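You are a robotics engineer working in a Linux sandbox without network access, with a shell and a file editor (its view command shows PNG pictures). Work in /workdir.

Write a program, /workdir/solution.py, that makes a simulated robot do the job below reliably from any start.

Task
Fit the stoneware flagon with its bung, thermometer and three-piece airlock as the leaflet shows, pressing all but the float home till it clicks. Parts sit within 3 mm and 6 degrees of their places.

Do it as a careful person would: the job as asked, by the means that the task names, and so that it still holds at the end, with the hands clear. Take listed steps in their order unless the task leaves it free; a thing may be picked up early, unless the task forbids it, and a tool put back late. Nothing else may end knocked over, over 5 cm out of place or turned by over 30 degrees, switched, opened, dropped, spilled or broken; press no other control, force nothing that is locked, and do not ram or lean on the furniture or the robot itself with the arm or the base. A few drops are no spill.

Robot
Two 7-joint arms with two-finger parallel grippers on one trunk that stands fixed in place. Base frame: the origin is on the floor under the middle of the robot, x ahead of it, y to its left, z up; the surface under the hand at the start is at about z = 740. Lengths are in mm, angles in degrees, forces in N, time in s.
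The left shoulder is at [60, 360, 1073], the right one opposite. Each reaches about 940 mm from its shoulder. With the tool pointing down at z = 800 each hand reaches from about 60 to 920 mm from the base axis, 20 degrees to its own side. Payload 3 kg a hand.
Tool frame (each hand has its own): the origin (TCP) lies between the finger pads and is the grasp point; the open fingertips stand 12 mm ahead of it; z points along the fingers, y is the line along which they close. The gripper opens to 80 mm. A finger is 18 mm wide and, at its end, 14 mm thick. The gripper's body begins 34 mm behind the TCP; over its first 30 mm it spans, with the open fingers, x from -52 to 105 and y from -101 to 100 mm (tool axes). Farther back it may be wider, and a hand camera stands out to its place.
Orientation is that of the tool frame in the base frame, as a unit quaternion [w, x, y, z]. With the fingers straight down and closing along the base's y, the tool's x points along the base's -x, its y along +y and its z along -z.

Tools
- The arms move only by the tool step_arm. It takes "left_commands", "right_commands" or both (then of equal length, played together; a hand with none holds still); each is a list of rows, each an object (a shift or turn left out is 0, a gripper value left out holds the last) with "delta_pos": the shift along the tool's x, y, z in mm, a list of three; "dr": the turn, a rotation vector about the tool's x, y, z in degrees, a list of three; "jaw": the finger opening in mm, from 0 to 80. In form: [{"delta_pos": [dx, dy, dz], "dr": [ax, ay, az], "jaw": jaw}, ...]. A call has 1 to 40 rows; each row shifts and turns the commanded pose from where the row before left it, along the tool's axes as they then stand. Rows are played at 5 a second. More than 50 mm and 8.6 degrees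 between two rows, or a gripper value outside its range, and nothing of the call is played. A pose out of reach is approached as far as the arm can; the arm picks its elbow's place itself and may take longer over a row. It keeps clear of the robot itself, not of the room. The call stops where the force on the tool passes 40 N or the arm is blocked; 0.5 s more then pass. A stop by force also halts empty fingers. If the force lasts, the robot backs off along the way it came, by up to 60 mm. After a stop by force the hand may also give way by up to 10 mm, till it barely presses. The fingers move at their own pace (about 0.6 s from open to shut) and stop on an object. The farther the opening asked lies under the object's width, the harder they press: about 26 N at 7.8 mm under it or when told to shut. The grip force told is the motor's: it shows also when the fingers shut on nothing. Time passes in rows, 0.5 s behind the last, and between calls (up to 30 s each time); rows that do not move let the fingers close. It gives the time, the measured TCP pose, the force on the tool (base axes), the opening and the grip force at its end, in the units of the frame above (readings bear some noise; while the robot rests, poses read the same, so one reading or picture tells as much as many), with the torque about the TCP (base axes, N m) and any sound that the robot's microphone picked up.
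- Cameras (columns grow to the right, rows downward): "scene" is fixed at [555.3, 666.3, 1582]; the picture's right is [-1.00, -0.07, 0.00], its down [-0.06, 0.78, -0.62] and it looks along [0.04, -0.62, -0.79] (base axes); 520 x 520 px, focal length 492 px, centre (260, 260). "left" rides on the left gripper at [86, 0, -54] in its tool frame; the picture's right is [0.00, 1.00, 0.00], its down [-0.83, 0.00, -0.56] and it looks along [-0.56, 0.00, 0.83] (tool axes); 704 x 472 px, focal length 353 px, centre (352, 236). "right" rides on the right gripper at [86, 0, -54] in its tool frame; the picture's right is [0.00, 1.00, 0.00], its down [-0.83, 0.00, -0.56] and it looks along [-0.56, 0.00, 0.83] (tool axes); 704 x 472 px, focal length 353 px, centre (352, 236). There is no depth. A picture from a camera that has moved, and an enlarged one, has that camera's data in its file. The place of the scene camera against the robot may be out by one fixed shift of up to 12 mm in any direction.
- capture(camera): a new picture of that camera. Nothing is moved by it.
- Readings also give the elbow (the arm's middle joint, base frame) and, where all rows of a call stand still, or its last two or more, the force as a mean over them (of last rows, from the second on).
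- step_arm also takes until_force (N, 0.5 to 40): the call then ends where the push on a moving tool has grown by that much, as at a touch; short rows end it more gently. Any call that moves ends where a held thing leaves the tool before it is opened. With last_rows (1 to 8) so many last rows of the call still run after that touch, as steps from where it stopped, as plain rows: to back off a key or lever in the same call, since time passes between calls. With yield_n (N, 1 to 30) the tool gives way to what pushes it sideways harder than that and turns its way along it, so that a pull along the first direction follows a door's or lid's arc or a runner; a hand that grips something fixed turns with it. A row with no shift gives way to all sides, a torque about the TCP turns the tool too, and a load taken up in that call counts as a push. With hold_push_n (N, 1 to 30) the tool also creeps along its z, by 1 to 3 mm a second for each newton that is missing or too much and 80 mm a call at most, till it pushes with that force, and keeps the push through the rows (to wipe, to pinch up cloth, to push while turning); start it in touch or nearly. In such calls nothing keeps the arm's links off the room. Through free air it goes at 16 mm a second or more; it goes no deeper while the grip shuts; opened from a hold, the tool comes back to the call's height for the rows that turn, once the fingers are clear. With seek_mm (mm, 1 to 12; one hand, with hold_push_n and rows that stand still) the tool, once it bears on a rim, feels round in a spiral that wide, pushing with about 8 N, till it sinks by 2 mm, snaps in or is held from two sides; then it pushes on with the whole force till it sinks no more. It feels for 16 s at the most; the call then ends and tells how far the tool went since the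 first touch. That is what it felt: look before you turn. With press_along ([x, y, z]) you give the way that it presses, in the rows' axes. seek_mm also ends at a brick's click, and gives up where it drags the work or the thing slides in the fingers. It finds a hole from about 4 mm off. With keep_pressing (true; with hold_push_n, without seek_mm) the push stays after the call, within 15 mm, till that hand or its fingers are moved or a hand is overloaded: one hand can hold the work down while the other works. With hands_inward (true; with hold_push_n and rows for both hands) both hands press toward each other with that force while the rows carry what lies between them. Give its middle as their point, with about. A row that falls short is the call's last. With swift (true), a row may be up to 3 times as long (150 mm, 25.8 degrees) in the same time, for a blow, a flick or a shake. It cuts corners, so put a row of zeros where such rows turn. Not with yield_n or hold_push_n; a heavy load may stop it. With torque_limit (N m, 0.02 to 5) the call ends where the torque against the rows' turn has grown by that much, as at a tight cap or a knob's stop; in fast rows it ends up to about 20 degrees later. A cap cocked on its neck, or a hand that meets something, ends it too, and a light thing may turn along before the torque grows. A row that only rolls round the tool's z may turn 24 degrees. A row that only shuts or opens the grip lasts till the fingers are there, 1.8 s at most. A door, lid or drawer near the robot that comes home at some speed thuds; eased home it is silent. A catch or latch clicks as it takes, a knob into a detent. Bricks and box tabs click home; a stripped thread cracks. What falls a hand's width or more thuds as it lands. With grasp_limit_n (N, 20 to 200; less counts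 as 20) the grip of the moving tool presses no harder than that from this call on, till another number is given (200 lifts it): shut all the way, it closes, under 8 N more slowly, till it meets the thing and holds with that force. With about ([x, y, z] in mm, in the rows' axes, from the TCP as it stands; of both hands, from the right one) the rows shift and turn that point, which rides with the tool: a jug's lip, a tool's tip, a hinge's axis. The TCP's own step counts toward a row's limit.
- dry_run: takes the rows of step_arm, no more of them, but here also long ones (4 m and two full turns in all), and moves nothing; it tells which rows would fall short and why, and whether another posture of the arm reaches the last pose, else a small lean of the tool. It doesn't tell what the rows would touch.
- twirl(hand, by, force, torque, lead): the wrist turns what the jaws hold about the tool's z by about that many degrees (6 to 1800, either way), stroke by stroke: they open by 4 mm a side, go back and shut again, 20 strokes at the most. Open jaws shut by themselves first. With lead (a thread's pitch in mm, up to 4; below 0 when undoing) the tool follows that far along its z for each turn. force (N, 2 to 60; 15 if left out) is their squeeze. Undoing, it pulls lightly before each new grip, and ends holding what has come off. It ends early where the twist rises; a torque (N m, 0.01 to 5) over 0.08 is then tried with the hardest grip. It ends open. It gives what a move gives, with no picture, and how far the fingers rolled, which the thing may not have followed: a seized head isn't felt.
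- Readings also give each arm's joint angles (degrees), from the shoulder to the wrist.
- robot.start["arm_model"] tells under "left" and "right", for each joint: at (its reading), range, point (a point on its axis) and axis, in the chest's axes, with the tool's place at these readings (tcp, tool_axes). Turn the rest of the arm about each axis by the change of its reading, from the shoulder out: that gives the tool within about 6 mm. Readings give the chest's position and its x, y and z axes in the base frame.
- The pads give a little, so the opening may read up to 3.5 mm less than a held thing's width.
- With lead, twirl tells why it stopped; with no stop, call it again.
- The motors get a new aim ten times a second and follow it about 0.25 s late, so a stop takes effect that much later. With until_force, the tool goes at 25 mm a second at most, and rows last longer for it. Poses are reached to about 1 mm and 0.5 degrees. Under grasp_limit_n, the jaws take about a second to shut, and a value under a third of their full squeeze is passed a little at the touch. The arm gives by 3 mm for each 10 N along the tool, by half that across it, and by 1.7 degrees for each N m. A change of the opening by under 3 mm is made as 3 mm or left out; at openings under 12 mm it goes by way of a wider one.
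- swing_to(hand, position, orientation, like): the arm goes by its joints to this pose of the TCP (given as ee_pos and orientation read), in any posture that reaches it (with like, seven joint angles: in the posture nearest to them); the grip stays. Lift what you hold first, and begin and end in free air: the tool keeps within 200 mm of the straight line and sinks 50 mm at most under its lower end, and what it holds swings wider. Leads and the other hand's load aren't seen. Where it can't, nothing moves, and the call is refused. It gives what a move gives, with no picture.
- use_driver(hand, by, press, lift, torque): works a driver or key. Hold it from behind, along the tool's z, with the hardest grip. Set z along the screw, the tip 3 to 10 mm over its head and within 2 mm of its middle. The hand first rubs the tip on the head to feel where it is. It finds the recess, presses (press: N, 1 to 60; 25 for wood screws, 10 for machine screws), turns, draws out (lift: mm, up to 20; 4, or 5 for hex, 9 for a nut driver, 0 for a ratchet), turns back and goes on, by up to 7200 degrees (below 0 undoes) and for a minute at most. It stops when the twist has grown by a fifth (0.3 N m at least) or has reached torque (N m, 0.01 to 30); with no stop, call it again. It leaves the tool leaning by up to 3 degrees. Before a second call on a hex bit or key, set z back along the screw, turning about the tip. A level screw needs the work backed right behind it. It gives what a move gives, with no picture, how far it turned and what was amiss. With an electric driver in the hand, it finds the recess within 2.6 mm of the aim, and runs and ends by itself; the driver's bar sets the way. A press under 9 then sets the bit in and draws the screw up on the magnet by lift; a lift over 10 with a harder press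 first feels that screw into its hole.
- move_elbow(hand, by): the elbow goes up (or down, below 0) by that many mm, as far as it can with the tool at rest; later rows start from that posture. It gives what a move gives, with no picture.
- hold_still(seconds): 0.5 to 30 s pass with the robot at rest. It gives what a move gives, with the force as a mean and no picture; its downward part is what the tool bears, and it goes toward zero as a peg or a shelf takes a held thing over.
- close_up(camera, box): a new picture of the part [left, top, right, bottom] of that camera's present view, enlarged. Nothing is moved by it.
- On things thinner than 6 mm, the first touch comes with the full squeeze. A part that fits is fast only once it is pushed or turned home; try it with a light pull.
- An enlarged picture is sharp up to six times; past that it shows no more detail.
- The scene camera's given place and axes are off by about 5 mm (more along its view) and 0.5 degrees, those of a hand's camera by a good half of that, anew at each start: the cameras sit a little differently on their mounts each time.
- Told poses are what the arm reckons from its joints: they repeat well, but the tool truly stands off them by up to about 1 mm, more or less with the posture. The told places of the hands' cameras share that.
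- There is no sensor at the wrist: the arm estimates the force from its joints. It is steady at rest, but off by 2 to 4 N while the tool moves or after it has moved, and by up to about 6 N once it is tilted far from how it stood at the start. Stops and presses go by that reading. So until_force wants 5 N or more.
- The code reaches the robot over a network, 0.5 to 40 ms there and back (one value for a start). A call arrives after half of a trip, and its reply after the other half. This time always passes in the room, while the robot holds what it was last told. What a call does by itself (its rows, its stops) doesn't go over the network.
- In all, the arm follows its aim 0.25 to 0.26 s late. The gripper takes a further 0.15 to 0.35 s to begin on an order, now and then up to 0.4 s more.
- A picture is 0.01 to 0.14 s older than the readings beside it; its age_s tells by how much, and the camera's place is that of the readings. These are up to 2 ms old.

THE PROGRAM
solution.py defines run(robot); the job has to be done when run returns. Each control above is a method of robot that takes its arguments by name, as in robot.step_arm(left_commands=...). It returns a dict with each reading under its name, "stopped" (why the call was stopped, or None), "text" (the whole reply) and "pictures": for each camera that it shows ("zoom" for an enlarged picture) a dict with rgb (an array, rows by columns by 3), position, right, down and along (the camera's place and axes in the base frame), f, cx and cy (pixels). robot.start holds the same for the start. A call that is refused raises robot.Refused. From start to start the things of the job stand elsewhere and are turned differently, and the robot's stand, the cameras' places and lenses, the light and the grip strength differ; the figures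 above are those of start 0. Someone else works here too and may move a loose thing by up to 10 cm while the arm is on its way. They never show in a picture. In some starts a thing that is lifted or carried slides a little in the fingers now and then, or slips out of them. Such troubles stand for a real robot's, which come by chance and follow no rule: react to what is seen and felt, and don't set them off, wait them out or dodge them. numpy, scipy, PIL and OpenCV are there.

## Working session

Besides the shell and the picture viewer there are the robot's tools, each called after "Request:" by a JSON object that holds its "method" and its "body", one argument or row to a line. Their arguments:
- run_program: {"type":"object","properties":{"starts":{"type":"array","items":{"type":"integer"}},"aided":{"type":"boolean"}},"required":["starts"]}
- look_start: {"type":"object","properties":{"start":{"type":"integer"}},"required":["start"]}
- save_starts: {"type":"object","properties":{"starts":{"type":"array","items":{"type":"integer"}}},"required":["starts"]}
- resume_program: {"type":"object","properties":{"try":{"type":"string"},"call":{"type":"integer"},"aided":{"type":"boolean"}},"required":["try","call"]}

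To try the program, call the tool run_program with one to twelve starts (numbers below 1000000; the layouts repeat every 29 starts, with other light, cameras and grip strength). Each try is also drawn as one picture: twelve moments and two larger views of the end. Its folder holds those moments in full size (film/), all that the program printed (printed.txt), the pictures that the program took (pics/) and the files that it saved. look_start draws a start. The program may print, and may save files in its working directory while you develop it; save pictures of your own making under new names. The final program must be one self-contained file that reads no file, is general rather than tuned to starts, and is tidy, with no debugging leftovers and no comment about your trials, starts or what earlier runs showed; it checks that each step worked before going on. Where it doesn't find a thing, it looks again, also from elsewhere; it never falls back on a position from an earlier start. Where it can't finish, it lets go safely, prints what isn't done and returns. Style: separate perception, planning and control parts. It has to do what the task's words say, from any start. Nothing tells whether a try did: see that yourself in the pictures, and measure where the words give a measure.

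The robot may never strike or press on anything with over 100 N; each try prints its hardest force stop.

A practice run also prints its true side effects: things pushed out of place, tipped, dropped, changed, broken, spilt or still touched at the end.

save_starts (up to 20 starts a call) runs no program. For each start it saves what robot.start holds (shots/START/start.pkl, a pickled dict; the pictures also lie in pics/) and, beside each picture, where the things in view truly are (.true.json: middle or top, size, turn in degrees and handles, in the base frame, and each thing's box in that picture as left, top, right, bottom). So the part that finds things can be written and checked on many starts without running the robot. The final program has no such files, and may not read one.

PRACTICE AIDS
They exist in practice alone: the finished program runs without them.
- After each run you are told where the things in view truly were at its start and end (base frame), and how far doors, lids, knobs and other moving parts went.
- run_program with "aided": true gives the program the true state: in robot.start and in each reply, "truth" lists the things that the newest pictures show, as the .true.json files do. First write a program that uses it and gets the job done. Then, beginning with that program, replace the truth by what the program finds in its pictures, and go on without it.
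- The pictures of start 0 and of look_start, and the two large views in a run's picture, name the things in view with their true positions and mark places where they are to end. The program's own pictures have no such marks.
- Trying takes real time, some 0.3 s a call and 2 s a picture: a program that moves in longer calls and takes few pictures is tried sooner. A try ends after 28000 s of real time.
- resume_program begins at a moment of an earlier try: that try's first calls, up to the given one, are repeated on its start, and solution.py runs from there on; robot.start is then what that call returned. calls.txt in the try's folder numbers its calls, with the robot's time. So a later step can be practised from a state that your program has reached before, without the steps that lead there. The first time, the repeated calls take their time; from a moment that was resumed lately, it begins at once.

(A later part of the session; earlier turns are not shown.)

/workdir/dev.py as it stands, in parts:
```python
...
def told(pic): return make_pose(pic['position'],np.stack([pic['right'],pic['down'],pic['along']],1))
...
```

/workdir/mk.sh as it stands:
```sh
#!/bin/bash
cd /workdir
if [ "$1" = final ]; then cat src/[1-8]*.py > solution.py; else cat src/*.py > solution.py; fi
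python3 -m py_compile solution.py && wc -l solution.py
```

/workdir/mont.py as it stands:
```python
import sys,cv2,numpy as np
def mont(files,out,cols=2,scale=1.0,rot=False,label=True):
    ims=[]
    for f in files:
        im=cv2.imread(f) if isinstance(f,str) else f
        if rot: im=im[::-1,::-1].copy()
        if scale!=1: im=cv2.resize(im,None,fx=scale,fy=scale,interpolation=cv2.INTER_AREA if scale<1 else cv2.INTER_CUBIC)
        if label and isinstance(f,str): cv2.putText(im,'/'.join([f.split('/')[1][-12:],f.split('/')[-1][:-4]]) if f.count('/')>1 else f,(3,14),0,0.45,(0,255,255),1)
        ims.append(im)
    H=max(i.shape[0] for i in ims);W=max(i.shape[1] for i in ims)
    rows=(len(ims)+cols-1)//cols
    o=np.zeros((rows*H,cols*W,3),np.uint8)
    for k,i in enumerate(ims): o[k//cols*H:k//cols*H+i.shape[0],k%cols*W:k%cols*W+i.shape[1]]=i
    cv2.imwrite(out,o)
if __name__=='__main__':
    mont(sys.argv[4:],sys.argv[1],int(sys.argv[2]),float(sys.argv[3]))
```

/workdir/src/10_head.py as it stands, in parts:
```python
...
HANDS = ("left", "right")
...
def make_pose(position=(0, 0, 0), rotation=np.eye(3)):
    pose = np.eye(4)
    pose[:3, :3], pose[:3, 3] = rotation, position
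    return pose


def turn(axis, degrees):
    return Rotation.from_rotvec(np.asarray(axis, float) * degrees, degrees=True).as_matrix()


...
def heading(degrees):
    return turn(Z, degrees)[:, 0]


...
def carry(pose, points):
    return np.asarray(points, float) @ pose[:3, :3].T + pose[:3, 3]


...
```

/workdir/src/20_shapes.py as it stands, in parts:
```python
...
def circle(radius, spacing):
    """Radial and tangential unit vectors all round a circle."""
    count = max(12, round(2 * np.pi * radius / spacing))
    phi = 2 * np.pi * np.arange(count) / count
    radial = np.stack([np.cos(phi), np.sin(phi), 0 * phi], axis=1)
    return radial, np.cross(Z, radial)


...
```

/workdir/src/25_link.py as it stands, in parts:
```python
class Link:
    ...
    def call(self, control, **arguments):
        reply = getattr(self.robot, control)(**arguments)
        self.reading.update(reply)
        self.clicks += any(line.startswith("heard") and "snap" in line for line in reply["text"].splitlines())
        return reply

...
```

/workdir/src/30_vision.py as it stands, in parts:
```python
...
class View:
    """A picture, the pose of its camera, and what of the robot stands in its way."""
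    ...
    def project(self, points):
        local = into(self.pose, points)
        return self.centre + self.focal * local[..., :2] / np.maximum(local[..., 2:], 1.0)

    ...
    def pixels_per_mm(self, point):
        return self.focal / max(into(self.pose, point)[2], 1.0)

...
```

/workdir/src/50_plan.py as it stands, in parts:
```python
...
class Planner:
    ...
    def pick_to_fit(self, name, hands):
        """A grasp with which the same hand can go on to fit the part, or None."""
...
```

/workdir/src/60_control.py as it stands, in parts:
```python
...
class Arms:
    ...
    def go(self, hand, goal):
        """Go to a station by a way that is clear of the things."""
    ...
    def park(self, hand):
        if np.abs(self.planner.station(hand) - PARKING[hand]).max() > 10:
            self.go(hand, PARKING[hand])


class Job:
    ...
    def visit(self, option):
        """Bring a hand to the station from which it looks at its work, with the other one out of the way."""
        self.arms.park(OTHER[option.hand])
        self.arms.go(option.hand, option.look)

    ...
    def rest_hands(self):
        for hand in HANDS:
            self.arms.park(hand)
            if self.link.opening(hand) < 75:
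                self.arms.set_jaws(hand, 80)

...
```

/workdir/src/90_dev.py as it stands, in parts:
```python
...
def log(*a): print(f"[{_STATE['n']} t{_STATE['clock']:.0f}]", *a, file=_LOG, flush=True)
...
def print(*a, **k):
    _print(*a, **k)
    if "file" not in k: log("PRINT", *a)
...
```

```bash
cd /workdir && cat > lg.sh <<'EOF'
#!/bin/bash
# lg.sh run from to [all]
f=/workdir/runs/$1/log.txt
awk -v a=$2 -v b=$3 '{n=substr($1,2)+0; if(n>=a&&n<=b)print}' $f | if [ "$4" = all ]; then cat; else grep -v "  step\|  dry"; fi | sed 's/np.float64//; s/array//; s/shares //' | cut -c1-${W:-210}
EOF
chmod +x lg.sh; ./lg.sh 020_start0 150 200 all | tail -42
```

```text
[164 t203]   step r 1 [644.  -23.7 903. ] F [-4.7 -2.5 14.7] w 30.9 J [ 20  55 -11  78  79 102  44] el [ 352 -272 1190] 
[165 t204]   step r 1 [644.  -23.7 902.9] F [-5.7 -3.  16.6] w 30.9 J [ 20  55 -11  78  79 102  44] el [ 352 -272 1189] 
[166 t204]   step r 1 [643.6 -23.8 901.9] F [-6.5 -4.9 17.8] w 30.9 J [ 20  55 -11  78  79 102  44] el [ 352 -272 1189] ['heard: snap']
[167 t206]   step r 3 [643.5 -23.7 902. ] F [-0.4 -1.2 -0.4] w 30.9 J [ 20  54 -11  78  79 102  44] el [ 352 -272 1191] 
[168 t207]   step r 3 [643.5 -23.8 902. ] F [ 0.  -2.7 -0.3] w 41.8 J [ 20  54 -11  79  79 102  44] el [ 351 -272 1191] 
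[169 t209]   step r 5 [643.6 -23.7 943.2] F [-0.6 -1.8 -2.9] w 41.8 J [ 20  50 -11  81  78 102  46] el [ 342 -276 1215] 
[170 t210]   step r 3 [643.7 -24.  985.7] F [-0.1 -3.1 -1.7] w 41.8 J [ 19  45 -10  82  78 103  49] el [ 331 -281 1238] 
[171 t212]   step r 6 [ 717.3 -148.5  988.4] F [-1.4  0.8 -2.3] w 41.8 J [ 15  50 -20  66  64 104  52] el [ 349 -310 1218] 
[172 t213]   step r 2 [ 716.7 -147.6  959.2] F [ 0.  -3.2 -1.6] w 41.8 J [ 15  52 -19  67  64 103  50] el [ 353 -307 1207] 
[173 t215]   step r 3 [ 717.5 -147.4  916. ] F [-0.3 -0.7  0.7] w 41.8 J [ 16  56 -20  66  65 101  47] el [ 360 -302 1188] 
[174 t217]   step r 3 [ 717.5 -147.4  916. ] F [-0.3 -0.6  0.7] w 79.9 J [ 16  56 -20  66  65 101  47] el [ 360 -302 1188] 
[175 t217] find_at_seat cup True [0.68, 0.68, 0.64, 0.2, 0.21, 0.2, 0.48] n 287 [641.1 -20.7 882.2] ERR [-0.9  0.3 -0.8] tilt 0.2/0 off seat [-0.2  0.3 -0.7]
[175 t217] ATTEMPT float
[176 t219]   step r 9 [ 718.  -148.5 1129.9] F [ 1.1 -2.6 -2.2] w 79.9 J [ 13  45 -20  55  66 114  65] el [ 337 -323 1242] 
[177 t221]   step r 5 [ 631.  -175.  1129.7] F [ 1.3 -3.3 -1.5] w 79.9 J [ 23  17 -25  99  61  95  58] el [ 223 -329 1354] 
[178 t224]   step r 13 [ 631.4 -175.3 1130.3] F [-0.7 -0.9 -1. ] w 79.9 J [ 41   8 -24 100   3  72  88] el [ 172 -308 1376] 
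[179 t228]   step r 15 [ 329.6 -449.3 1130.1] F [ 2.2  1.4 -0.8] w 79.9 J [ 31 -65 -34 151 -30  90  15] el [-138 -532 1268] 
[180 t228]   dry 11 every row is in reach
[180 t228] PLAN pick_to_fit ('float', ('left', 'right')) ((1.3), 'right', ([ 776.7, -109.4,  776.9,   15. ,  -15. ]), 'theta', -15, 'short', 0.0) 0.6s
[181 t232]   step r 19 [ 741.4 -118.8 1127.2] F [-1.  -1.1 -1.1] w 79.9 J [ 55  28 -44  84  21  61  -7] el [ 223 -230 1324] 
[182 t234]   step r 7 [ 741.3 -118.1  951.3] F [-0.5  1.2  1.2] w 79.9 J [ 52  37 -37  96  30  41 -13] el [ 250 -200 1285] 
[183 t237]   step r 4 [ 741.8 -118.5  889.4] F [-0.6  0.4 -0.2] w 79.9 J [ 50  43 -34  97  35  35 -16] el [ 267 -189 1259] 
[184 t239]   step r 3 [ 741.8 -118.7  889.9] F [-0.5  0.1 -0.2] w 41.0 J [ 50  43 -34  97  35  35 -16] el [ 266 -189 1259] 
[186 t239] confirm float True [0.99] n 197 [ 776.7 -109.9  759. ] ERR [0.7 0.1 0. ] tilt 0.0/0 
[187 t240]   step r 3 [ 775.9 -109.2  889.6] F [-2.5  0.2 -0.3] w 41.0 J [ 46  48 -33  86  34  40 -14] el [ 289 -189 1232] 
[188 t245]   step r 5 [ 779.2 -108.7  790.2] F [-2.3 -1.8  0.4] w 41.0 J [ 42  58 -28  82  39  32 -17] el [ 315 -183 1175] ['the right forearm leant on something, up to 36 N', 'hardest press of base, trunk or a
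[188 t245] PRINT float: the right hand did not arrive (None)
[188 t245] ATTEMPT float
[189 t248]   step r 13 [ 780.3 -108.4 1119.9] F [-1.2 -0.9 -1. ] w 41.0 J [ 47  36 -40  72  25  65  -7] el [ 262 -222 1290] ['the right forearm leant on something, up to 36 N', 'hardest press of base, trunk or 
[189 t248] PRINT float: the right hand did not arrive (None)
[189 t248] ATTEMPT float
[190 t249]   step r 2 [ 780.9 -108.7 1130.6] F [ 0.1 -0.3 -1.3] w 41.0 J [ 46  36 -40  70  25  66  -7] el [ 263 -224 1290] ['hardest press of base, trunk or arm so far: 36 N']
[191 t254]   step r 20 [ 328.6 -448.1 1130.7] F [ 1.2 -0.5  0.9] w 41.0 J [ 32 -66 -34 151 -31  90  16] el [-137 -536 1265] ['hardest press of base, trunk or arm so far: 36 N']
[192 t255]   step r 3 [ 328.6 -448.1 1130.8] F [ 1.1 -0.6  0.9] w 79.9 J [ 32 -66 -34 151 -31  90  16] el [-137 -536 1266] ['hardest press of base, trunk or arm so far: 36 N']
[193 t255]   dry 11 every row is in reach
[193 t255] PLAN pick_to_fit ('float', ('left', 'right')) ((1.3), 'right', ([ 775.9, -110.1,  776.9,   15. ,  -15. ]), 'theta', -15, 'short', 0.0) 0.6s
[194 t260]   step r 19 [ 742.7 -120.7 1130.4] F [-1.7 -1.2 -0.2] w 79.9 J [ 55  28 -45  84  22  61  -7] el [ 223 -231 1325] ['hardest press of base, trunk or arm so far: 36 N']
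[195 t262]   step r 7 [ 740.6 -120.8  950.6] F [-0.1 -0.7  2.1] w 79.9 J [ 53  38 -39  97  32  41 -14] el [ 248 -197 1284] ['hardest press of base, trunk or arm so far: 36 N']
[196 t265]   step r 4 [ 740.4 -118.5  890.4] F [ 0.1 -0.8 -0.9] w 79.9 J [ 50  42 -34  97  35  36 -16] el [ 266 -189 1260] ['hardest press of base, trunk or arm so far: 36 N']
[197 t266]   step r 3 [ 740.4 -118.5  890.4] F [ 0.1 -0.8 -0.9] w 41.0 J [ 50  42 -34  97  35  36 -16] el [ 266 -189 1260] ['hardest press of base, trunk or arm so far: 36 N']
[199 t266] confirm float True [0.99] n 197 [ 776.8 -110.1  759. ] ERR [ 0.8 -0.1  0. ] tilt 0.0/0 
[200 t268]   step r 3 [ 775.8 -110.1  890. ] F [-0.3  0.3 -0.4] w 41.0 J [ 47  49 -35  86  36  41 -15] el [ 287 -186 1230] ['hardest press of base, trunk or arm so far: 36 N']
```

```bash
cd /workdir && ./lg.sh 020_start2 125 140 all | tail -24; echo; ./lg.sh 020_start1 125 150 all | tail -32
```

```text
[125 t149]   step r 1 [617.6 116.5 899.2] F [-1.  -1.9  6.5] w 11.8 J [40 44  0 79 -1 58 -4] el [ 272 -179 1244] 
[126 t150]   step r 1 [617.6 116.5 899.1] F [-0.3 -1.4  7.8] w 11.8 J [40 44  0 79 -1 57 -4] el [ 272 -180 1244] 
[127 t150]   step r 1 [617.6 116.5 899.1] F [-0.7 -1.6  9.4] w 11.8 J [40 44  0 79 -1 57 -4] el [ 272 -180 1244] 
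[128 t151]   step r 1 [617.6 116.5 899. ] F [-1.1 -2.  11.1] w 11.8 J [40 44  0 79 -1 57 -4] el [ 272 -180 1244] 
[129 t152]   step r 1 [617.6 116.6 899. ] F [-1.9 -2.8 14.2] w 11.8 J [40 44  0 79 -1 57 -4] el [ 272 -180 1244] 
[130 t152]   step r 1 [617.7 116.7 898.9] F [-2.3 -3.1 15.8] w 11.8 J [40 44  0 79 -1 57 -4] el [ 272 -179 1244] 
[131 t153]   step r 1 [617.6 116.6 898. ] F [-2.7 -4.1 16.3] w 11.8 J [40 44  0 79 -1 57 -4] el [ 272 -179 1243] ['heard: snap']
[132 t154]   step r 4 [617.7 116.1 898.1] F [2.3 1.4 1. ] w 11.8 J [40 44  0 79 -1 57 -4] el [ 272 -180 1244] 
[133 t156]   step r 3 [617.8 116.1 898. ] F [-0.7 -0.6  2.8] w 21.8 J [40 44  0 79 -1 58 -4] el [ 272 -180 1244] 
[134 t158]   step r 5 [617.  116.3 939.7] F [-2.2 -2.1 -0.3] w 21.8 J [40 41  1 78 -1 62 -4] el [ 265 -186 1258] 
[135 t159]   step r 4 [ 616.5  116.4 1021.8] F [-0.4 -0.9 -0.3] w 21.8 J [40 37  1 72 -1 71 -4] el [ 255 -195 1276] 
[136 t160]   step r 3 [ 644.3  143.  1021. ] F [ 0.3 -2.8  1.1] w 21.8 J [40 48  1 53 -1 79 -4] el [ 282 -172 1221] 
[137 t162]   step r 3 [ 644.2  142.9 1020.9] F [-0.7 -1.1 -0.2] w 79.9 J [40 48  1 52 -1 79 -4] el [ 282 -171 1221] 
[138 t162] find_at_seat thermometer True [0.66, 0.66, 0.66, 0.55, 0.27, 0.25, 0.19, 0.11] n 86 [617.9 116.2 861.8] ERR [-0.1  0.2 -1.2] tilt 0.1/0 off seat [-0.  -0.9 -0.7]
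[138 t162] ATTEMPT cup
[139 t164]   step r 5 [ 643.4  141.7 1094.2] F [ 0.   0.2 -0.8] w 79.9 J [40 56  1 29 -1 96 -4] el [ 294 -160 1183] 
[139 t164] PRINT cup: the right hand did not arrive (None)
[139 t164] ATTEMPT cup
[140 t165]   step r 3 [ 642.4  140.8 1102.4] F [-2.7 -1.3 -0.4] w 79.9 J [41 58  1 24 -1 98 -4] el [ 296 -157 1171] 
[140 t165] PRINT cup: the right hand did not arrive (None)
[140 t165] ATTEMPT cup

[125 t151]   step r 28 [702.  -97.4 918.4] F [0.3 0.5 0.3] w 12.0 J [22 35  0 91  0 55 -8] el [ 291 -265 1284] ["stopped in row 22 (right hand): the force on the tool changed by as much as was asked; the comman
[126 t154]   step r 12 [702.3 -97.5 977.2] F [ 0.8  0.  -0.3] w 12.0 J [22 31  0 88  0 62 -8] el [ 276 -271 1301] 
[127 t154] measure_hold thermometer True [0.84, 0.63, 0.67, 0.49, 0.63, 0.48, 0.84] n 125 [702.1 -97.6 940.7] ERR [ 1.1 -0.6 -0.3] tilt 0.3/0 pad [ 0.  0. 90.] tip [-1.   0.1 93. ] tilt 0.7 roll -0.1
[128 t155]   step r 2 [701.4 -97.8 976.9] F [ 0.9 -0.1  0.2] w 12.0 J [22 31  0 88  0 62 -8] el [ 276 -272 1302] 
[129 t156]   step r 1 [702.5 -97.2 972.8] F [1.  2.2 0.6] w 12.0 J [22 31  0 88  0 61 -8] el [ 277 -271 1300] 
[130 t157]   step r 2 [702.2 -98.6 966.4] F [ 0.1 -0.2  1.3] w 12.0 J [22 32  0 89  0 60 -8] el [ 278 -271 1299] 
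[131 t163]   step r 27 [701.2 -98.5 900.4] F [0.6 0.3 3.4] w 12.0 J [22 36  0 91  0 53 -8] el [ 295 -265 1279] 
[132 t164]   step r 1 [701.4 -98.5 900.4] F [ 0.1 -0.2  5.8] w 12.0 J [22 36  0 91  0 53 -7] el [ 295 -265 1279] 
[133 t164]   step r 1 [701.2 -98.6 900.3] F [1.7 0.1 6.8] w 12.0 J [22 36  0 92  0 53 -7] el [ 295 -265 1279] 
[134 t165]   step r 1 [701.6 -98.4 900.3] F [ 0.1 -0.7  8.9] w 12.0 J [22 36  0 91  0 53 -7] el [ 295 -265 1278] 
[135 t166]   step r 1 [701.6 -98.5 900.2] F [ 0.3 -0.6 12.3] w 12.0 J [22 36  0 92  0 53 -7] el [ 295 -265 1279] 
[136 t166]   step r 1 [702.  -98.3 900.2] F [ 0.2 -0.7 13.4] w 12.0 J [22 36  0 92  0 53 -7] el [ 295 -265 1278] 
[137 t167]   step r 1 [701.5 -98.1 899.3] F [-2.5  0.2 14.8] w 12.0 J [22 36  0 91  0 53 -7] el [ 296 -264 1278] ['heard: snap']
[138 t168]   step r 3 [701.5 -98.1 899.3] F [3.5 2.4 2.2] w 12.0 J [22 36  0 92  0 53 -7] el [ 295 -264 1278] 
[139 t170]   step r 3 [700.7 -98.7 900. ] F [0.4 0.2 0.7] w 22.0 J [22 36  0 92  0 53 -7] el [ 295 -265 1279] 
[140 t171]   step r 5 [700.7 -98.6 939.5] F [-0.5  0.3 -0.5] w 22.0 J [22 33  0 91  0 57 -7] el [ 284 -269 1293] 
[141 t172]   step r 4 [ 700.6  -99.8 1021.5] F [-1.   1.2 -0.6] w 22.0 J [22 28  1 86  0 66 -7] el [ 266 -277 1312] 
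[142 t174]   step r 3 [ 733.8  -79.1 1021.9] F [0.7 0.4 1.7] w 22.0 J [22 37  1 72 -1 72 -7] el [ 296 -263 1277] 
[143 t175]   step r 3 [ 733.5  -78.5 1021.3] F [0.3 0.5 1.4] w 80.0 J [22 37  1 72  0 72 -7] el [ 296 -263 1277] 
[144 t175] find_at_seat thermometer True [0.69, 0.69, 0.68, 0.54, 0.55, 0.27, 0.27, 0.1] n 84 [700.8 -98.7 863.3] ERR [-0.2 -0.7  0.3] tilt 0.2/0 off seat [-0.7 -0.7  0.8]
[144 t175] ATTEMPT cup
[145 t177]   step r 5 [ 733.2  -78.8 1130.7] F [0.  0.4 0.2] w 80.0 J [22 37  1 56 -1 88 -7] el [ 297 -262 1275] 
[146 t182]   step r 20 [ 329.8 -450.3 1128.9] F [ 1.  -0.7  1.4] w 80.0 J [  1 -54 -15 153 -12  80  -6] el [-147 -384 1325] 
[147 t182]   dry 16 every row is in reach
[147 t182] PLAN pick_to_fit ('cup', ('left', 'right')) ((1.8), 'left', ([ 527. , -104.9,  758.1, -106.7,    0. ]), 'theta', 90, 'short', 0.0) 0.5s
[148 t187]   step l 22 [ 523.1 -119.  1128.1] F [-0.4  0.3  0.4] w 79.8 J [ 80  26 -44  82  18  79 -71] el [ 149  182 1332] 
[149 t189]   step l 8 [ 524.  -119.6  945.7] F [ 0.7 -0.3  1.1] w 79.8 J [ 79  34 -39  98  25  57 -76] el [ 154  143 1298] 
[150 t192]   step l 3 [ 522.2 -119.9  891.5] F [0.9 0.3 0.4] w 79.8 J [ 77  38 -36  99  27  52 -77] el [ 163  128 1279] 
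```

```bash
cd /workdir && W=600 ./lg.sh 020_start0 188 189 all; ls runs/020_start0/film; sed -n 185,190p runs/020_start0/calls.txt | cut -c1-200; python3 - <<'EOF'
import pickle
s=pickle.load(open('/workdir/shots/0/start.pkl','rb'))
print(s['arm_model']['right'])
EOF
```

```text
[188 t245]   step r 5 [ 779.2 -108.7  790.2] F [-2.3 -1.8  0.4] w 41.0 J [ 42  58 -28  82  39  32 -17] el [ 315 -183 1175] ['the right forearm leant on something, up to 36 N', 'hardest press of base, trunk or arm so far: 36 N']
[188 t245] PRINT float: the right hand did not arrive (None)
[188 t245] ATTEMPT float
[189 t248]   step r 13 [ 780.3 -108.4 1119.9] F [-1.2 -0.9 -1. ] w 41.0 J [ 47  36 -40  72  25  65  -7] el [ 262 -222 1290] ['the right forearm leant on something, up to 36 N', 'hardest press of base, trunk or arm so far: 36 N']
[189 t248] PRINT float: the right hand did not arrive (None)
[189 t248] ATTEMPT float
00_0s.png
01_18s.png
02_40s.png
03_63s.png
04_82s.png
05_107s.png
06_128s.png
07_165s.png
08_199s.png
09_237s.png
10_301s.png
11_335s.png
185 238.7 s capture
186 238.7 s close_up
187 239.9 s step_arm
188 245.0 s step_arm
189 248.1 s step_arm
190 249.1 s step_arm
{'at': [5.85, 3.42, 4.73, 107.07, -0.33, 69.52, 10.69], 'range': [[-164.0, 164.0], [-99.0, 99.0], [-164.0, 164.0], [6.0, 174.0], [-164.0, 164.0], [-33.0, 179.0], [-209.0, 119.0]], 'point': [[60.0, -360.0, 0.0], [60.0, -360.0, 0.0], [78.7, -358.1, 315.4], [159.7, -342.9, 310.5], [541.6, -271.3, 253.5], [541.6, -271.3, 253.5], [628.1, -255.0, 146.5]], 'axis': [[0.0, 0.0, 1.0], [-0.102, 0.9948, 0.0], [0.0593, 0.0061, 0.9982], [-0.1836, 0.983, 0.0049], [0.9206, 0.1737, -0.3499], [-0.1855, 0.9826, -0.0004], [0.0001, -0.0004, -1.0]], 'slides': [False, False, False, False, False, False, False], 'tcp': [628.1, -255.1, 46.5], 'tool_axes':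 [[-1.0, -0.0001, -0.0001], [-0.0001, 1.0, -0.0004], [0.0001, -0.0004, -1.0]]}
```

View /workdir/runs/020_start0/film.png

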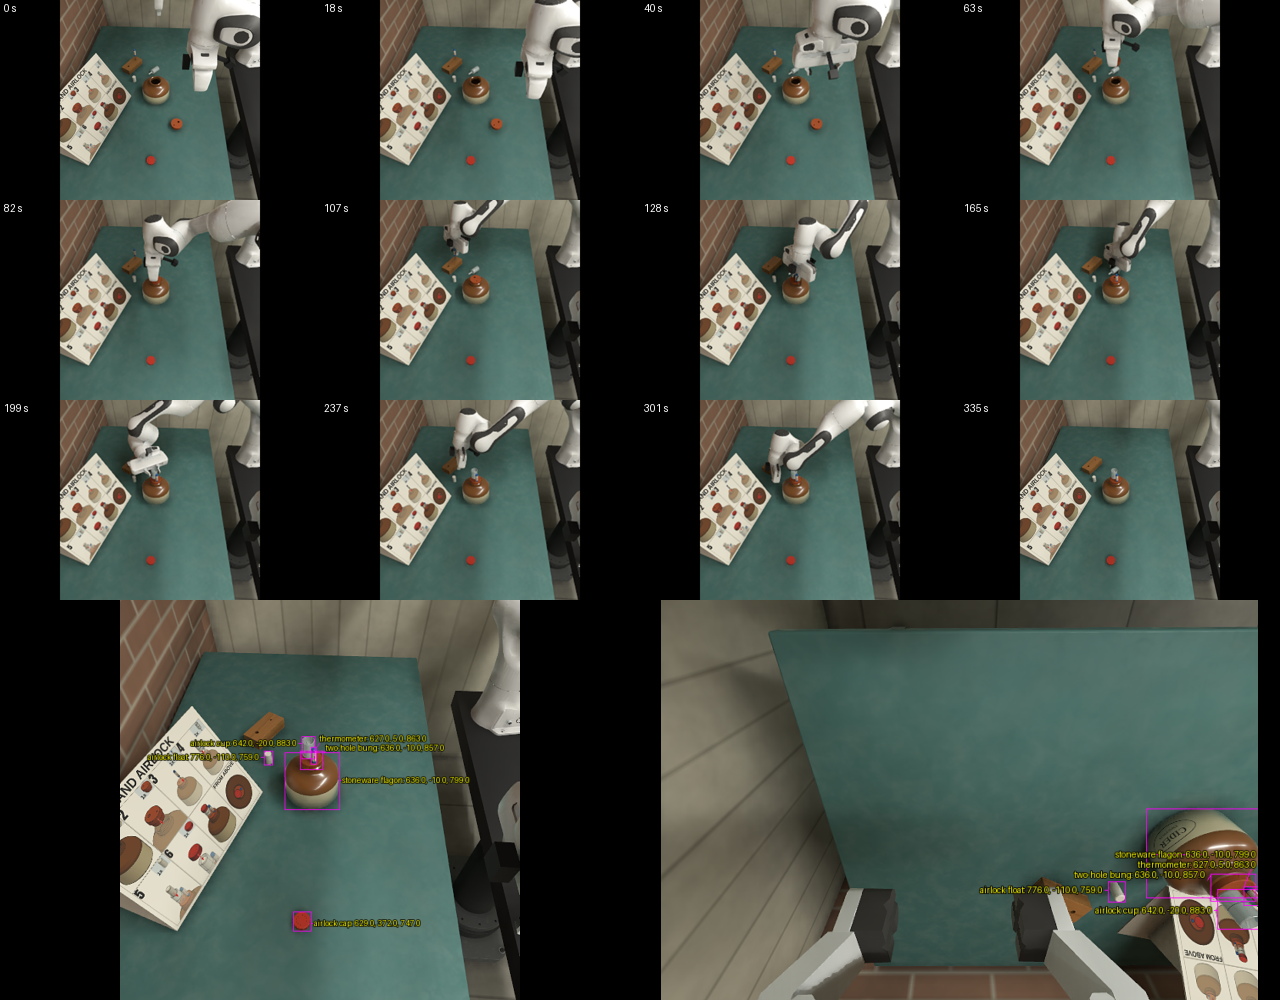

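```bash
cd /workdir && ./lg.sh 020_start1 151 160 all | head -24; echo; ./lg.sh 020_start4 30 66 | head -20; ./lg.sh 020_start4 215 240 | head -14
```

```text
[151 t193]   step l 3 [ 522.3 -119.8  891.6] F [0.6 0.6 0.6] w 51.8 J [ 77  38 -36  99  28  52 -77] el [ 164  129 1279] 
[153 t193] confirm cup True [0.86] n 315 [ 521.9 -119.8  756.4] ERR [-0.1  0.2  0.4] tilt 89.5/90 
[154 t194]   step l 2 [ 526.4 -103.7  892. ] F [-0.1  0.6 -0.1] w 51.8 J [ 78  37 -37 101  28  50 -79] el [ 161  132 1284] 
[155 t200]   step l 6 [ 527.5 -102.   761.9] F [0.2 0.8 0.9] w 51.8 J [ 71  50 -29  98  35  40 -83] el [ 191   98 1218] 
[156 t200] confirm cup False [0.04] n 300 [ 524.3 -119.4  756.6] ERR [-19.7 -60.4   0.6] tilt 87.8/90 
[156 t200] forget cup
[156 t200] PRINT cup: the cup is not between the fingers
[156 t200] ATTEMPT cup
[157 t200]   dry 3 every row is in reach
[158 t204]   step l 13 [ 528.2 -103.  1100.6] F [ 0.1 -1.3 -0.8] w 51.8 J [ 80  24 -44  88  17  75 -73] el [ 148  187 1336] 
[159 t208]   step l 22 [ 430.1  219.4 1099.6] F [ 0.7 -0.8  1.2] w 51.8 J [ 64 -36 -38 142 -23  70  40] el [  48  502 1367] 

[30 t32] calibrate ('right',) True
[32 t32] search thermometer True [0.85, 0.39] n 123 [ 603.6 -286.9  800.9] ERR [1.6 0.1 0.9] tilt 2.3/2 
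[32 t32] ATTEMPT bung
[34 t36] PLAN hole_line_for_cup () [-0.5  0.9 -0. ] 0.2s
[35 t36] PLAN pick_to_fit ('bung', ('left', 'right')) ((1.7), 'left', ([706.6,  84.6, 769.5,  30. ,   0. ]), 'theta', 0, 'short', 0.0) 0.7s
[40 t44] confirm bung True [0.94] n 246 [707.8  84.1 755. ] ERR [0.8 0.1 0. ] tilt 0.0/0 
[44 t52] confirm bung False [0.0] n 304 [707.8  84.1 755. ] ERR [42.8 75.1  0. ] tilt 0.0/0 
[44 t52] forget bung
[44 t52] PRINT bung: the bung is not between the fingers
[44 t52] ATTEMPT bung
[49 t58] search bung True [0.5, 0.82, 0.18] n 312 [664.7   9.3 755. ] ERR [-0.3  0.3 -0. ] tilt 0.0/0 
[51 t62] PLAN hole_line_for_cup () [-1.   0.3 -0. ] 0.1s
[52 t62] PLAN pick_to_fit ('bung', ('left', 'right')) ((1.6), 'left', ([664.7,   9.3, 769.5,  15. ,   0. ]), 'theta', 0, 'short', 0.0) 0.6s
[57 t72] confirm bung True [0.93] n 246 [665.4   9.  755. ] ERR [ 0.4 -0.  -0. ] tilt 0.0/0 
[60 t78] confirm bung True [0.8] n 304 [665.7   8.7 755. ] ERR [ 0.7 -0.3 -0. ] tilt 0.0/0 
[64 t82] measure_hold bung True [0.78, 0.77, 0.77, 0.77, 0.42, 0.78, 0.44] n 288 [664.9   8.9 784.3] ERR [-0.1 -0.1  0.3] tilt 0.5/0 pad [ 0.1  0.4 26.6] tip [ 0.4 -0.2 29.6] tilt -0.1 roll 0.8
[65 t82] PLAN place_held ('left',) ((3.0), 'left', ([467.2,  15.9, 871.6, -90. ,  -0.1]), 'theta', 0, 'short', 0) 0.6s
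[217 t293] confirm flagon True [0.75] n 439 [466.7  16.3 799. ] ERR [-0.3  0.3  0. ] tilt 0.0/0 holes 168.8 true 169.0 ERR [-0.3  0.3  0. ] tilt 0.0/0
[218 t293] measure_hold float True [0.96, 0.98, 0.98, 0.98, 0.98, 0.53, 0.69] n 127 [ 515.3    4.2 1054. ] ERR [-0.7  0.2  0. ] tilt 0.3/1 pad [ 1.4 -0.3 32. ] tip [ 0.7 -0.  35. ] tilt 1.3 roll -0.1
[221 t297] confirm flagon True [0.72] n 359 [466.9  16.1 799. ] ERR [-0.1  0.1  0. ] tilt 0.0/0 holes 168.8 true 169.0 ERR [-0.1  0.2  0. ] tilt 0.0/0
[222 t297] measure_hold float True [0.93, 0.11, 0.93, 0.93, 0.93, 0.93, 0.93] n 127 [478.8  13.6 962.2] ERR [-0.2 -0.4  0.2] tilt 0.2/2 pad [ 1.1 -0.2 31.9] tip [ 0.5  0.  34.9] tilt 1.2 roll -0.1
[232 t310] find_at_seat float True [0.75, 0.76, 0.75, 0.59, 0.57, 0.58, 0.55, 0.72] n 191 [478.8  14.8 927.4] ERR [-1.2 -1.2 27.4] tilt 7.5/0 off seat [ 0.1  1.  27.4]
[232 t310] ATTEMPT float
[235 t316] PLAN tamp ('float', 0) None 0.1s
[235 t316] PRINT float: the top of the float is out of reach
[235 t316] ATTEMPT float
[235 t316] PLAN tamp ('float', 0) None 0.1s
[235 t316] PRINT float: the top of the float is out of reach
[235 t316] ATTEMPT float
[235 t316] PLAN tamp ('float', 0) None 0.1s
[235 t316] PRINT float: the top of the float is out of reach
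```

```bash
cd /workdir && W=330 ./lg.sh 020_start1 160 170 all | head -12; python3 mont.py v/m.png 2 0.8 runs/020_start4/o0232_float.jpg runs/020_start1/o0156_cup.jpg runs/020_start4/o0044_bung.jpg runs/020_start1/film/11*.png
```

```text
[161 t208] search cup True [0.83] n 322 [544.3 -59.4 755.2] ERR [ 0.3 -0.4 -0.8] tilt 89.8/90 
[162 t212]   step l 3 [ 429.5  219.5 1130.2] F [ 0.9 -1.2 -0.2] w 51.8 J [ 65 -37 -37 138 -22  75  40] el [  46  507 1364] 
[163 t214]   step l 10 [ 330.7  449.9 1128.1] F [ 1.  -0.8  0.7] w 51.8 J [ 40 -72 -39 150 -36  95  22] el [-119  581 1234] 
[164 t216]   step l 3 [ 330.5  449.8 1128. ] F [ 0.8 -0.5  0.4] w 79.8 J [ 40 -72 -39 150 -36  95  22] el [-119  581 1234] 
[164 t216] PLAN pick_to_fit ('cup', ('left', 'right')) None 0.0s
[164 t216] PLAN pick_to_move ('cup', ('left', 'right')) None 0.0s
[164 t216] PRINT cup: the cup is out of reach
[164 t216] ATTEMPT cup
[164 t216] PLAN pick_to_fit ('cup', ('left', 'right')) None 0.0s
[164 t216] PLAN pick_to_move ('cup', ('left', 'right')) None 0.0s
[164 t216] PRINT cup: the cup is out of reach
[164 t216] ATTEMPT cup
```

View /workdir/v/m.png

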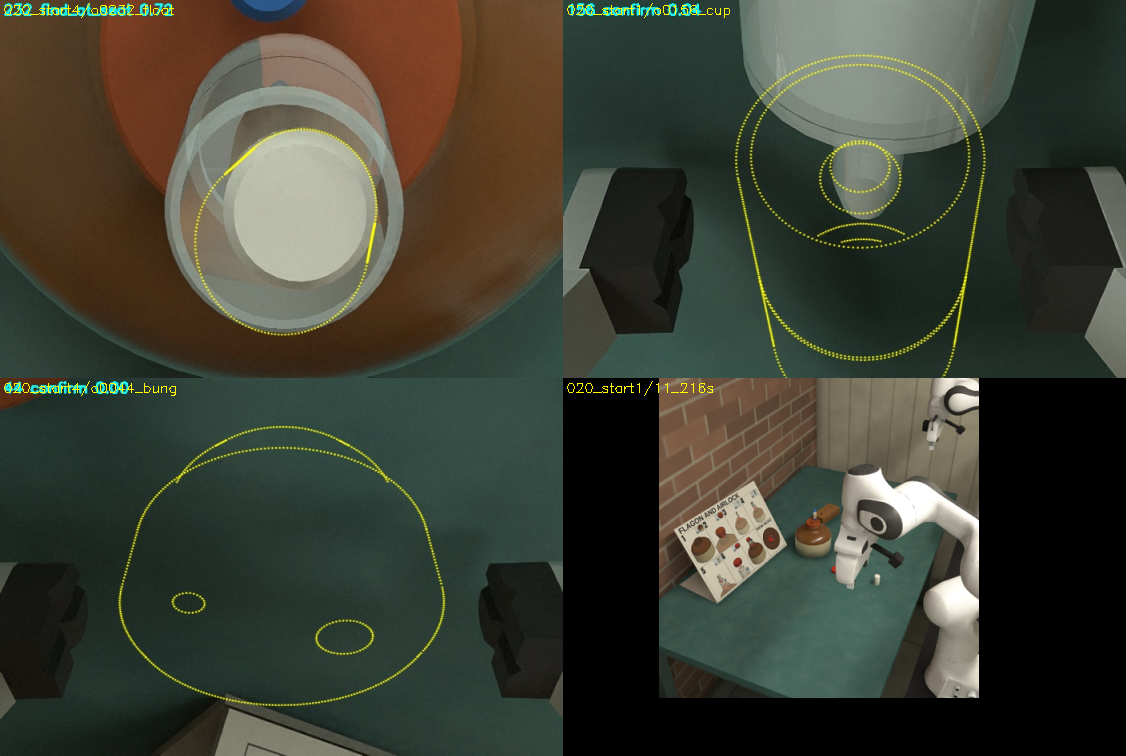

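```bash
cd /workdir && cat > t21.py <<'EOF'
from dev import *
import re
M=pickle.load(open('/workdir/shots/0/start.pkl','rb'))['arm_model']
def fk(hand,J):
    m=M[hand]; T=make_pose([0,0,1073]); pts=[];axs=[]
    for p,a,at,q in zip(m['point'],m['axis'],m['at'],J):
        pts.append(carry(T,p)); axs.append(T[:3,:3]@a)
        R=turn(np.array(a),q-at); T=T@make_pose(p-R@p,R)
    return np.array(pts),np.array(axs),T@make_pose(m['tcp'],np.transpose(m['tool_axes']))
if __name__=='__main__':
    print(M['left']['axis'],M['left']['range'])
    P,A,T=fk('right',[42,58,-28,82,39,32,-17]); print(T[:3,3],P[4],A[4],A[5])
    W=P[4]; F=np.stack([-A[4],A[5],np.cross(-A[4],A[5])],1)
    rim=np.array([[642,-20,922]+16*heading(p) for p in range(0,360,45)]+[[627,5,919]])
    print((rim-W)@F)
    # overlay balls on a scene picture
    s=pickle.load(open('/workdir/shots/0/start.pkl','rb')); pic=s['pictures']['scene']
    v=View(pic,told(pic),1.0)
    ims=[]
    for f,hand,J in (('runs/020_start0/film/10_301s.png','right',[42,58,-28,82,39,32,-17]),('runs/020_start0/film/00_0s.png','left',M['left']['at'])):
        im=cv2.imread(f); k=im.shape[0]/520; im=cv2.resize(im,(1040,1040)); 
        P,A,T=fk(hand,J); W=P[4]; side=A[5]*(1 if hand=='right' else np.sign(A[5][1]))
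        for back,out,r in ((0,0,56),(0,78,58),(80,88,45),(150,60,55),(220,0,62)):
            c=W-back*A[4]+out*side; u=v.project(c)*2
            cv2.circle(im,tuple(u.astype(int)),int(2*r*v.pixels_per_mm(c)),(0,255,255),1)
        ims.append(im[:560,200:1040])
    cv2.imwrite('v/a.png',np.hstack(ims))
EOF
python3 t21.py; grep "t30[0-2]\]" runs/020_start0/log.txt | cut -c1-150
```

```text
[[0.0, 0.0, -1.0], [0.202, 0.9794, 0.0], [0.3491, -0.072, -0.9343], [0.324, 0.9448, 0.0482], [-0.8781, 0.2813, 0.387], [0.3051, 0.9523, 0.0], [0.0002, -0.0001, 1.0]] [[-164.0, 164.0], [-99.0, 99.0], [-164.0, 164.0], [6.0, 174.0], [-164.0, 164.0], [-33.0, 179.0], [-209.0, 119.0]]
[ 784.6  -107.75  799.88] [ 642.94 -120.09  974.17] [ 0.74  0.04 -0.67] [0.02 1.   0.09]
[[-50.4   95.47  36.23]
 [-47.41 106.65  40.23]
 [-39.21 111.1   48.16]
 [-30.6  106.21  55.37]
 [-26.62  94.85  57.63]
 [-29.61  83.67  53.62]
 [-37.81  79.22  45.69]
 [-46.42  84.11  38.49]
 [-30.46 119.51  61.11]]
[214 t301]   step r 5 [ 778.9 -108.4  789.2] F [-0.4 -0.6 -0.5] w 41.0 J [ 43  59 -30  82  42  33 -18] el [ 312 -178 1172] ['the right forearm leant o
[215 t301] confirm float True shares [1.0] n 192 [ 776.8 -110.3  759.1] ERR [ 0.8 -0.3  0.1] tilt 0.0/0 
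[215 t301] PRINT float: the fingers did not get round the float
[215 t301] ATTEMPT float
```

View /workdir/v/a.png

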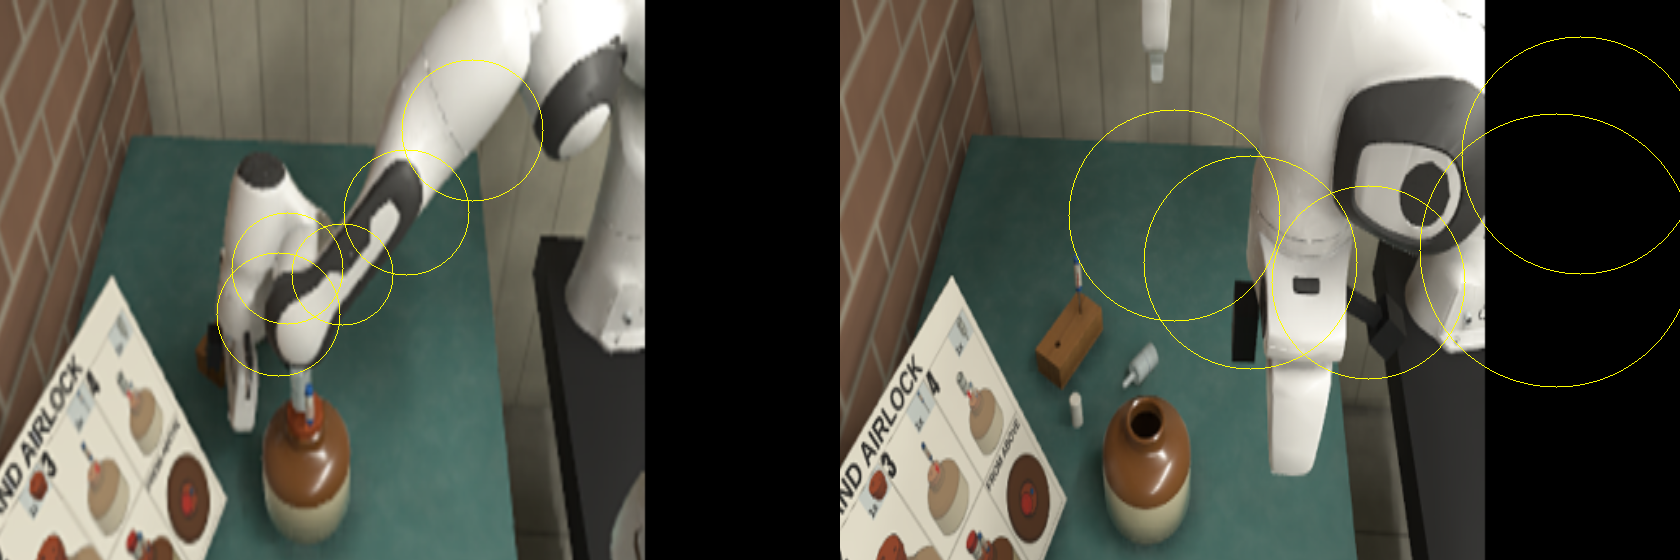

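```bash
cd /workdir && cp runs/020_start0/state0175_float.pkl resume.pkl && cat > script.py <<'EOF'
def st(tag,h='right'):
    r=job.link.reading; log(tag, np.array(r[h+'_ee_pos']), np.round(r[h+'_joint angles']), np.round(r[h+'_elbow']), [l for l in r['text'].splitlines() if not l.startswith(('left','right','chest','clock'))])
job.rest_hands(); st('parked')
pick=job.planner.pick_to_fit('float',HANDS); job.visit(pick); st('look')
job.link.call('move_elbow',hand='right',by=150); st('elbow')
job.link.call('move_elbow',hand='right',by=150); st('elbow2')
job.arms.park('right'); st('parked')
job.link.call('move_elbow',hand='right',by=150); st('elbow at park')
job.visit(pick); st('look')
job.arms.park('right'); st('parked')
r=job.link.reading
job.link.call('swing_to',hand='right',position=r['right_ee_pos'],orientation=r['right_orientation'],like=[-18,-50,0,150,0,80,-18]); st('swing')
job.visit(pick); st('look')
job.arms.go('right',np.array([450,-560,1100,-25,0.])); st('far park')
job.visit(pick); st('look')
st('left','left')
job.link.call('move_elbow',hand='left',by=150); st('left elbow','left')
EOF
./mk.sh
```

```text
1807 solution.py
```

Request:
{"method": "resume_program", "body": {
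  "try": "020_start0",
  "call": 175,
  "aided": true
}}

```text
start 0: the program ran to its end; ended at 290 s after 28 calls; force stops 0; side effects: none; picture: runs/021_start0/film.png
truly, at the start (base frame, mm): stoneware flagon middle [636.0, -10.0, 799.0], turned -31.0 degrees; airlock float middle [776.0, -110.0, 759.0], turned -88.0 degrees; two-hole bung middle [518.0, 187.0, 755.0], turned 42.0 degrees; thermometer middle [788.0, -262.0, 800.0], turned -120.0 degrees; airlock cup middle [668.0, -186.0, 756.0], turned 139.0 degrees; airlock cap middle [629.0, 372.0, 747.0], turned 54.0 degrees; oak block middle [806.0, -230.0, 758.0], turned -120.0 degrees
truly, at the end (base frame, mm): stoneware flagon middle [636.0, -10.0, 799.0], turned -30.0 degrees; airlock float middle [776.0, -110.0, 759.0], turned -88.0 degrees; two-hole bung middle [636.0, -10.0, 857.0], turned 117.0 degrees; thermometer middle [628.0, 5.0, 863.0], turned -122.0 degrees; airlock cup middle [642.0, -21.0, 883.0], turned -40.0 degrees; airlock cap middle [629.0, 372.0, 747.0], turned 54.0 degrees; oak block middle [806.0, -230.0, 758.0], turned -120.0 degrees; leaflet middle [930.0, 182.0, 873.0], turned -107.0 degrees
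```

```bash
cd /workdir && grep -v "  step\|  dry" runs/021_start0/log.txt | cut -c1-330
```

```text
[179 t227] parked [ 330.4 -451.3 1130.3] [ 31. -65. -34. 151. -31.  90.  15.] [-137. -531. 1269.] []
[180 t227] PLAN pick_to_fit ('float', ('left', 'right')) (np.float64(1.3), 'right', array([ 776.7, -109.4,  776.9,   15. ,  -15. ]), 'theta', -15, 'short', 0.0) 0.6s
[183 t237] look [ 741.4 -119.2  891. ] [ 50.  42. -34.  97.  35.  35. -16.] [ 266. -189. 1260.] []
[184 t238] elbow [ 741.4 -119.4  890.9] [ 37.  38. -19.  98.  18.  32.  -6.] [ 281. -228. 1274.] []
[185 t239] elbow2 [ 741.6 -119.6  891.2] [21. 36. -2. 98. -1. 30.  6.] [ 297. -271. 1279.] []
[187 t246] parked [ 331.2 -449.7 1129.2] [  2. -53. -15. 153. -12.  80.  -6.] [-145. -387. 1325.] []
[188 t247] elbow at park [ 331.1 -449.8 1129. ] [ -4. -52. -11. 153.  -9.  79.  -9.] [-141. -361. 1330.] []
[191 t256] look [ 741.7 -119.1  890.5] [15. 36.  5. 98. -8. 30.  9.] [ 303. -288. 1279.] []
[193 t263] parked [ 331.1 -451.8 1129.6] [ -5. -52. -11. 153.  -8.  79. -10.] [-141. -358. 1330.] []
[194 t264] swing [ 331.1 -451.4 1130.1] [-20. -51.   1. 153.   1.  78. -20.] [-123. -291. 1335.] []
[197 t273] look [ 741.6 -119.3  890.3] [  2.  38.  20.  98. -24.  32.  20.] [ 316. -324. 1273.] []
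[199 t280] far park [ 449.4 -559.4 1100.9] [-30. -20.   3. 136.   1.  65.  -3.] [  34. -340. 1398.] []
[202 t289] look [ 742.3 -118.8  889.6] [  2.  38.  20.  98. -24.  32.  20.] [ 317. -325. 1272.] []
[202 t289] left [ 330.   449.8 1130.2] [ 16. -57. -25. 152. -21.  84.   4.] [-148.  454. 1306.] []
[203 t290] left elbow [ 330.2  449.6 1130.1] [ -7. -52.  -9. 153.  -7.  79. -11.] [-139.  348. 1332.] []
```

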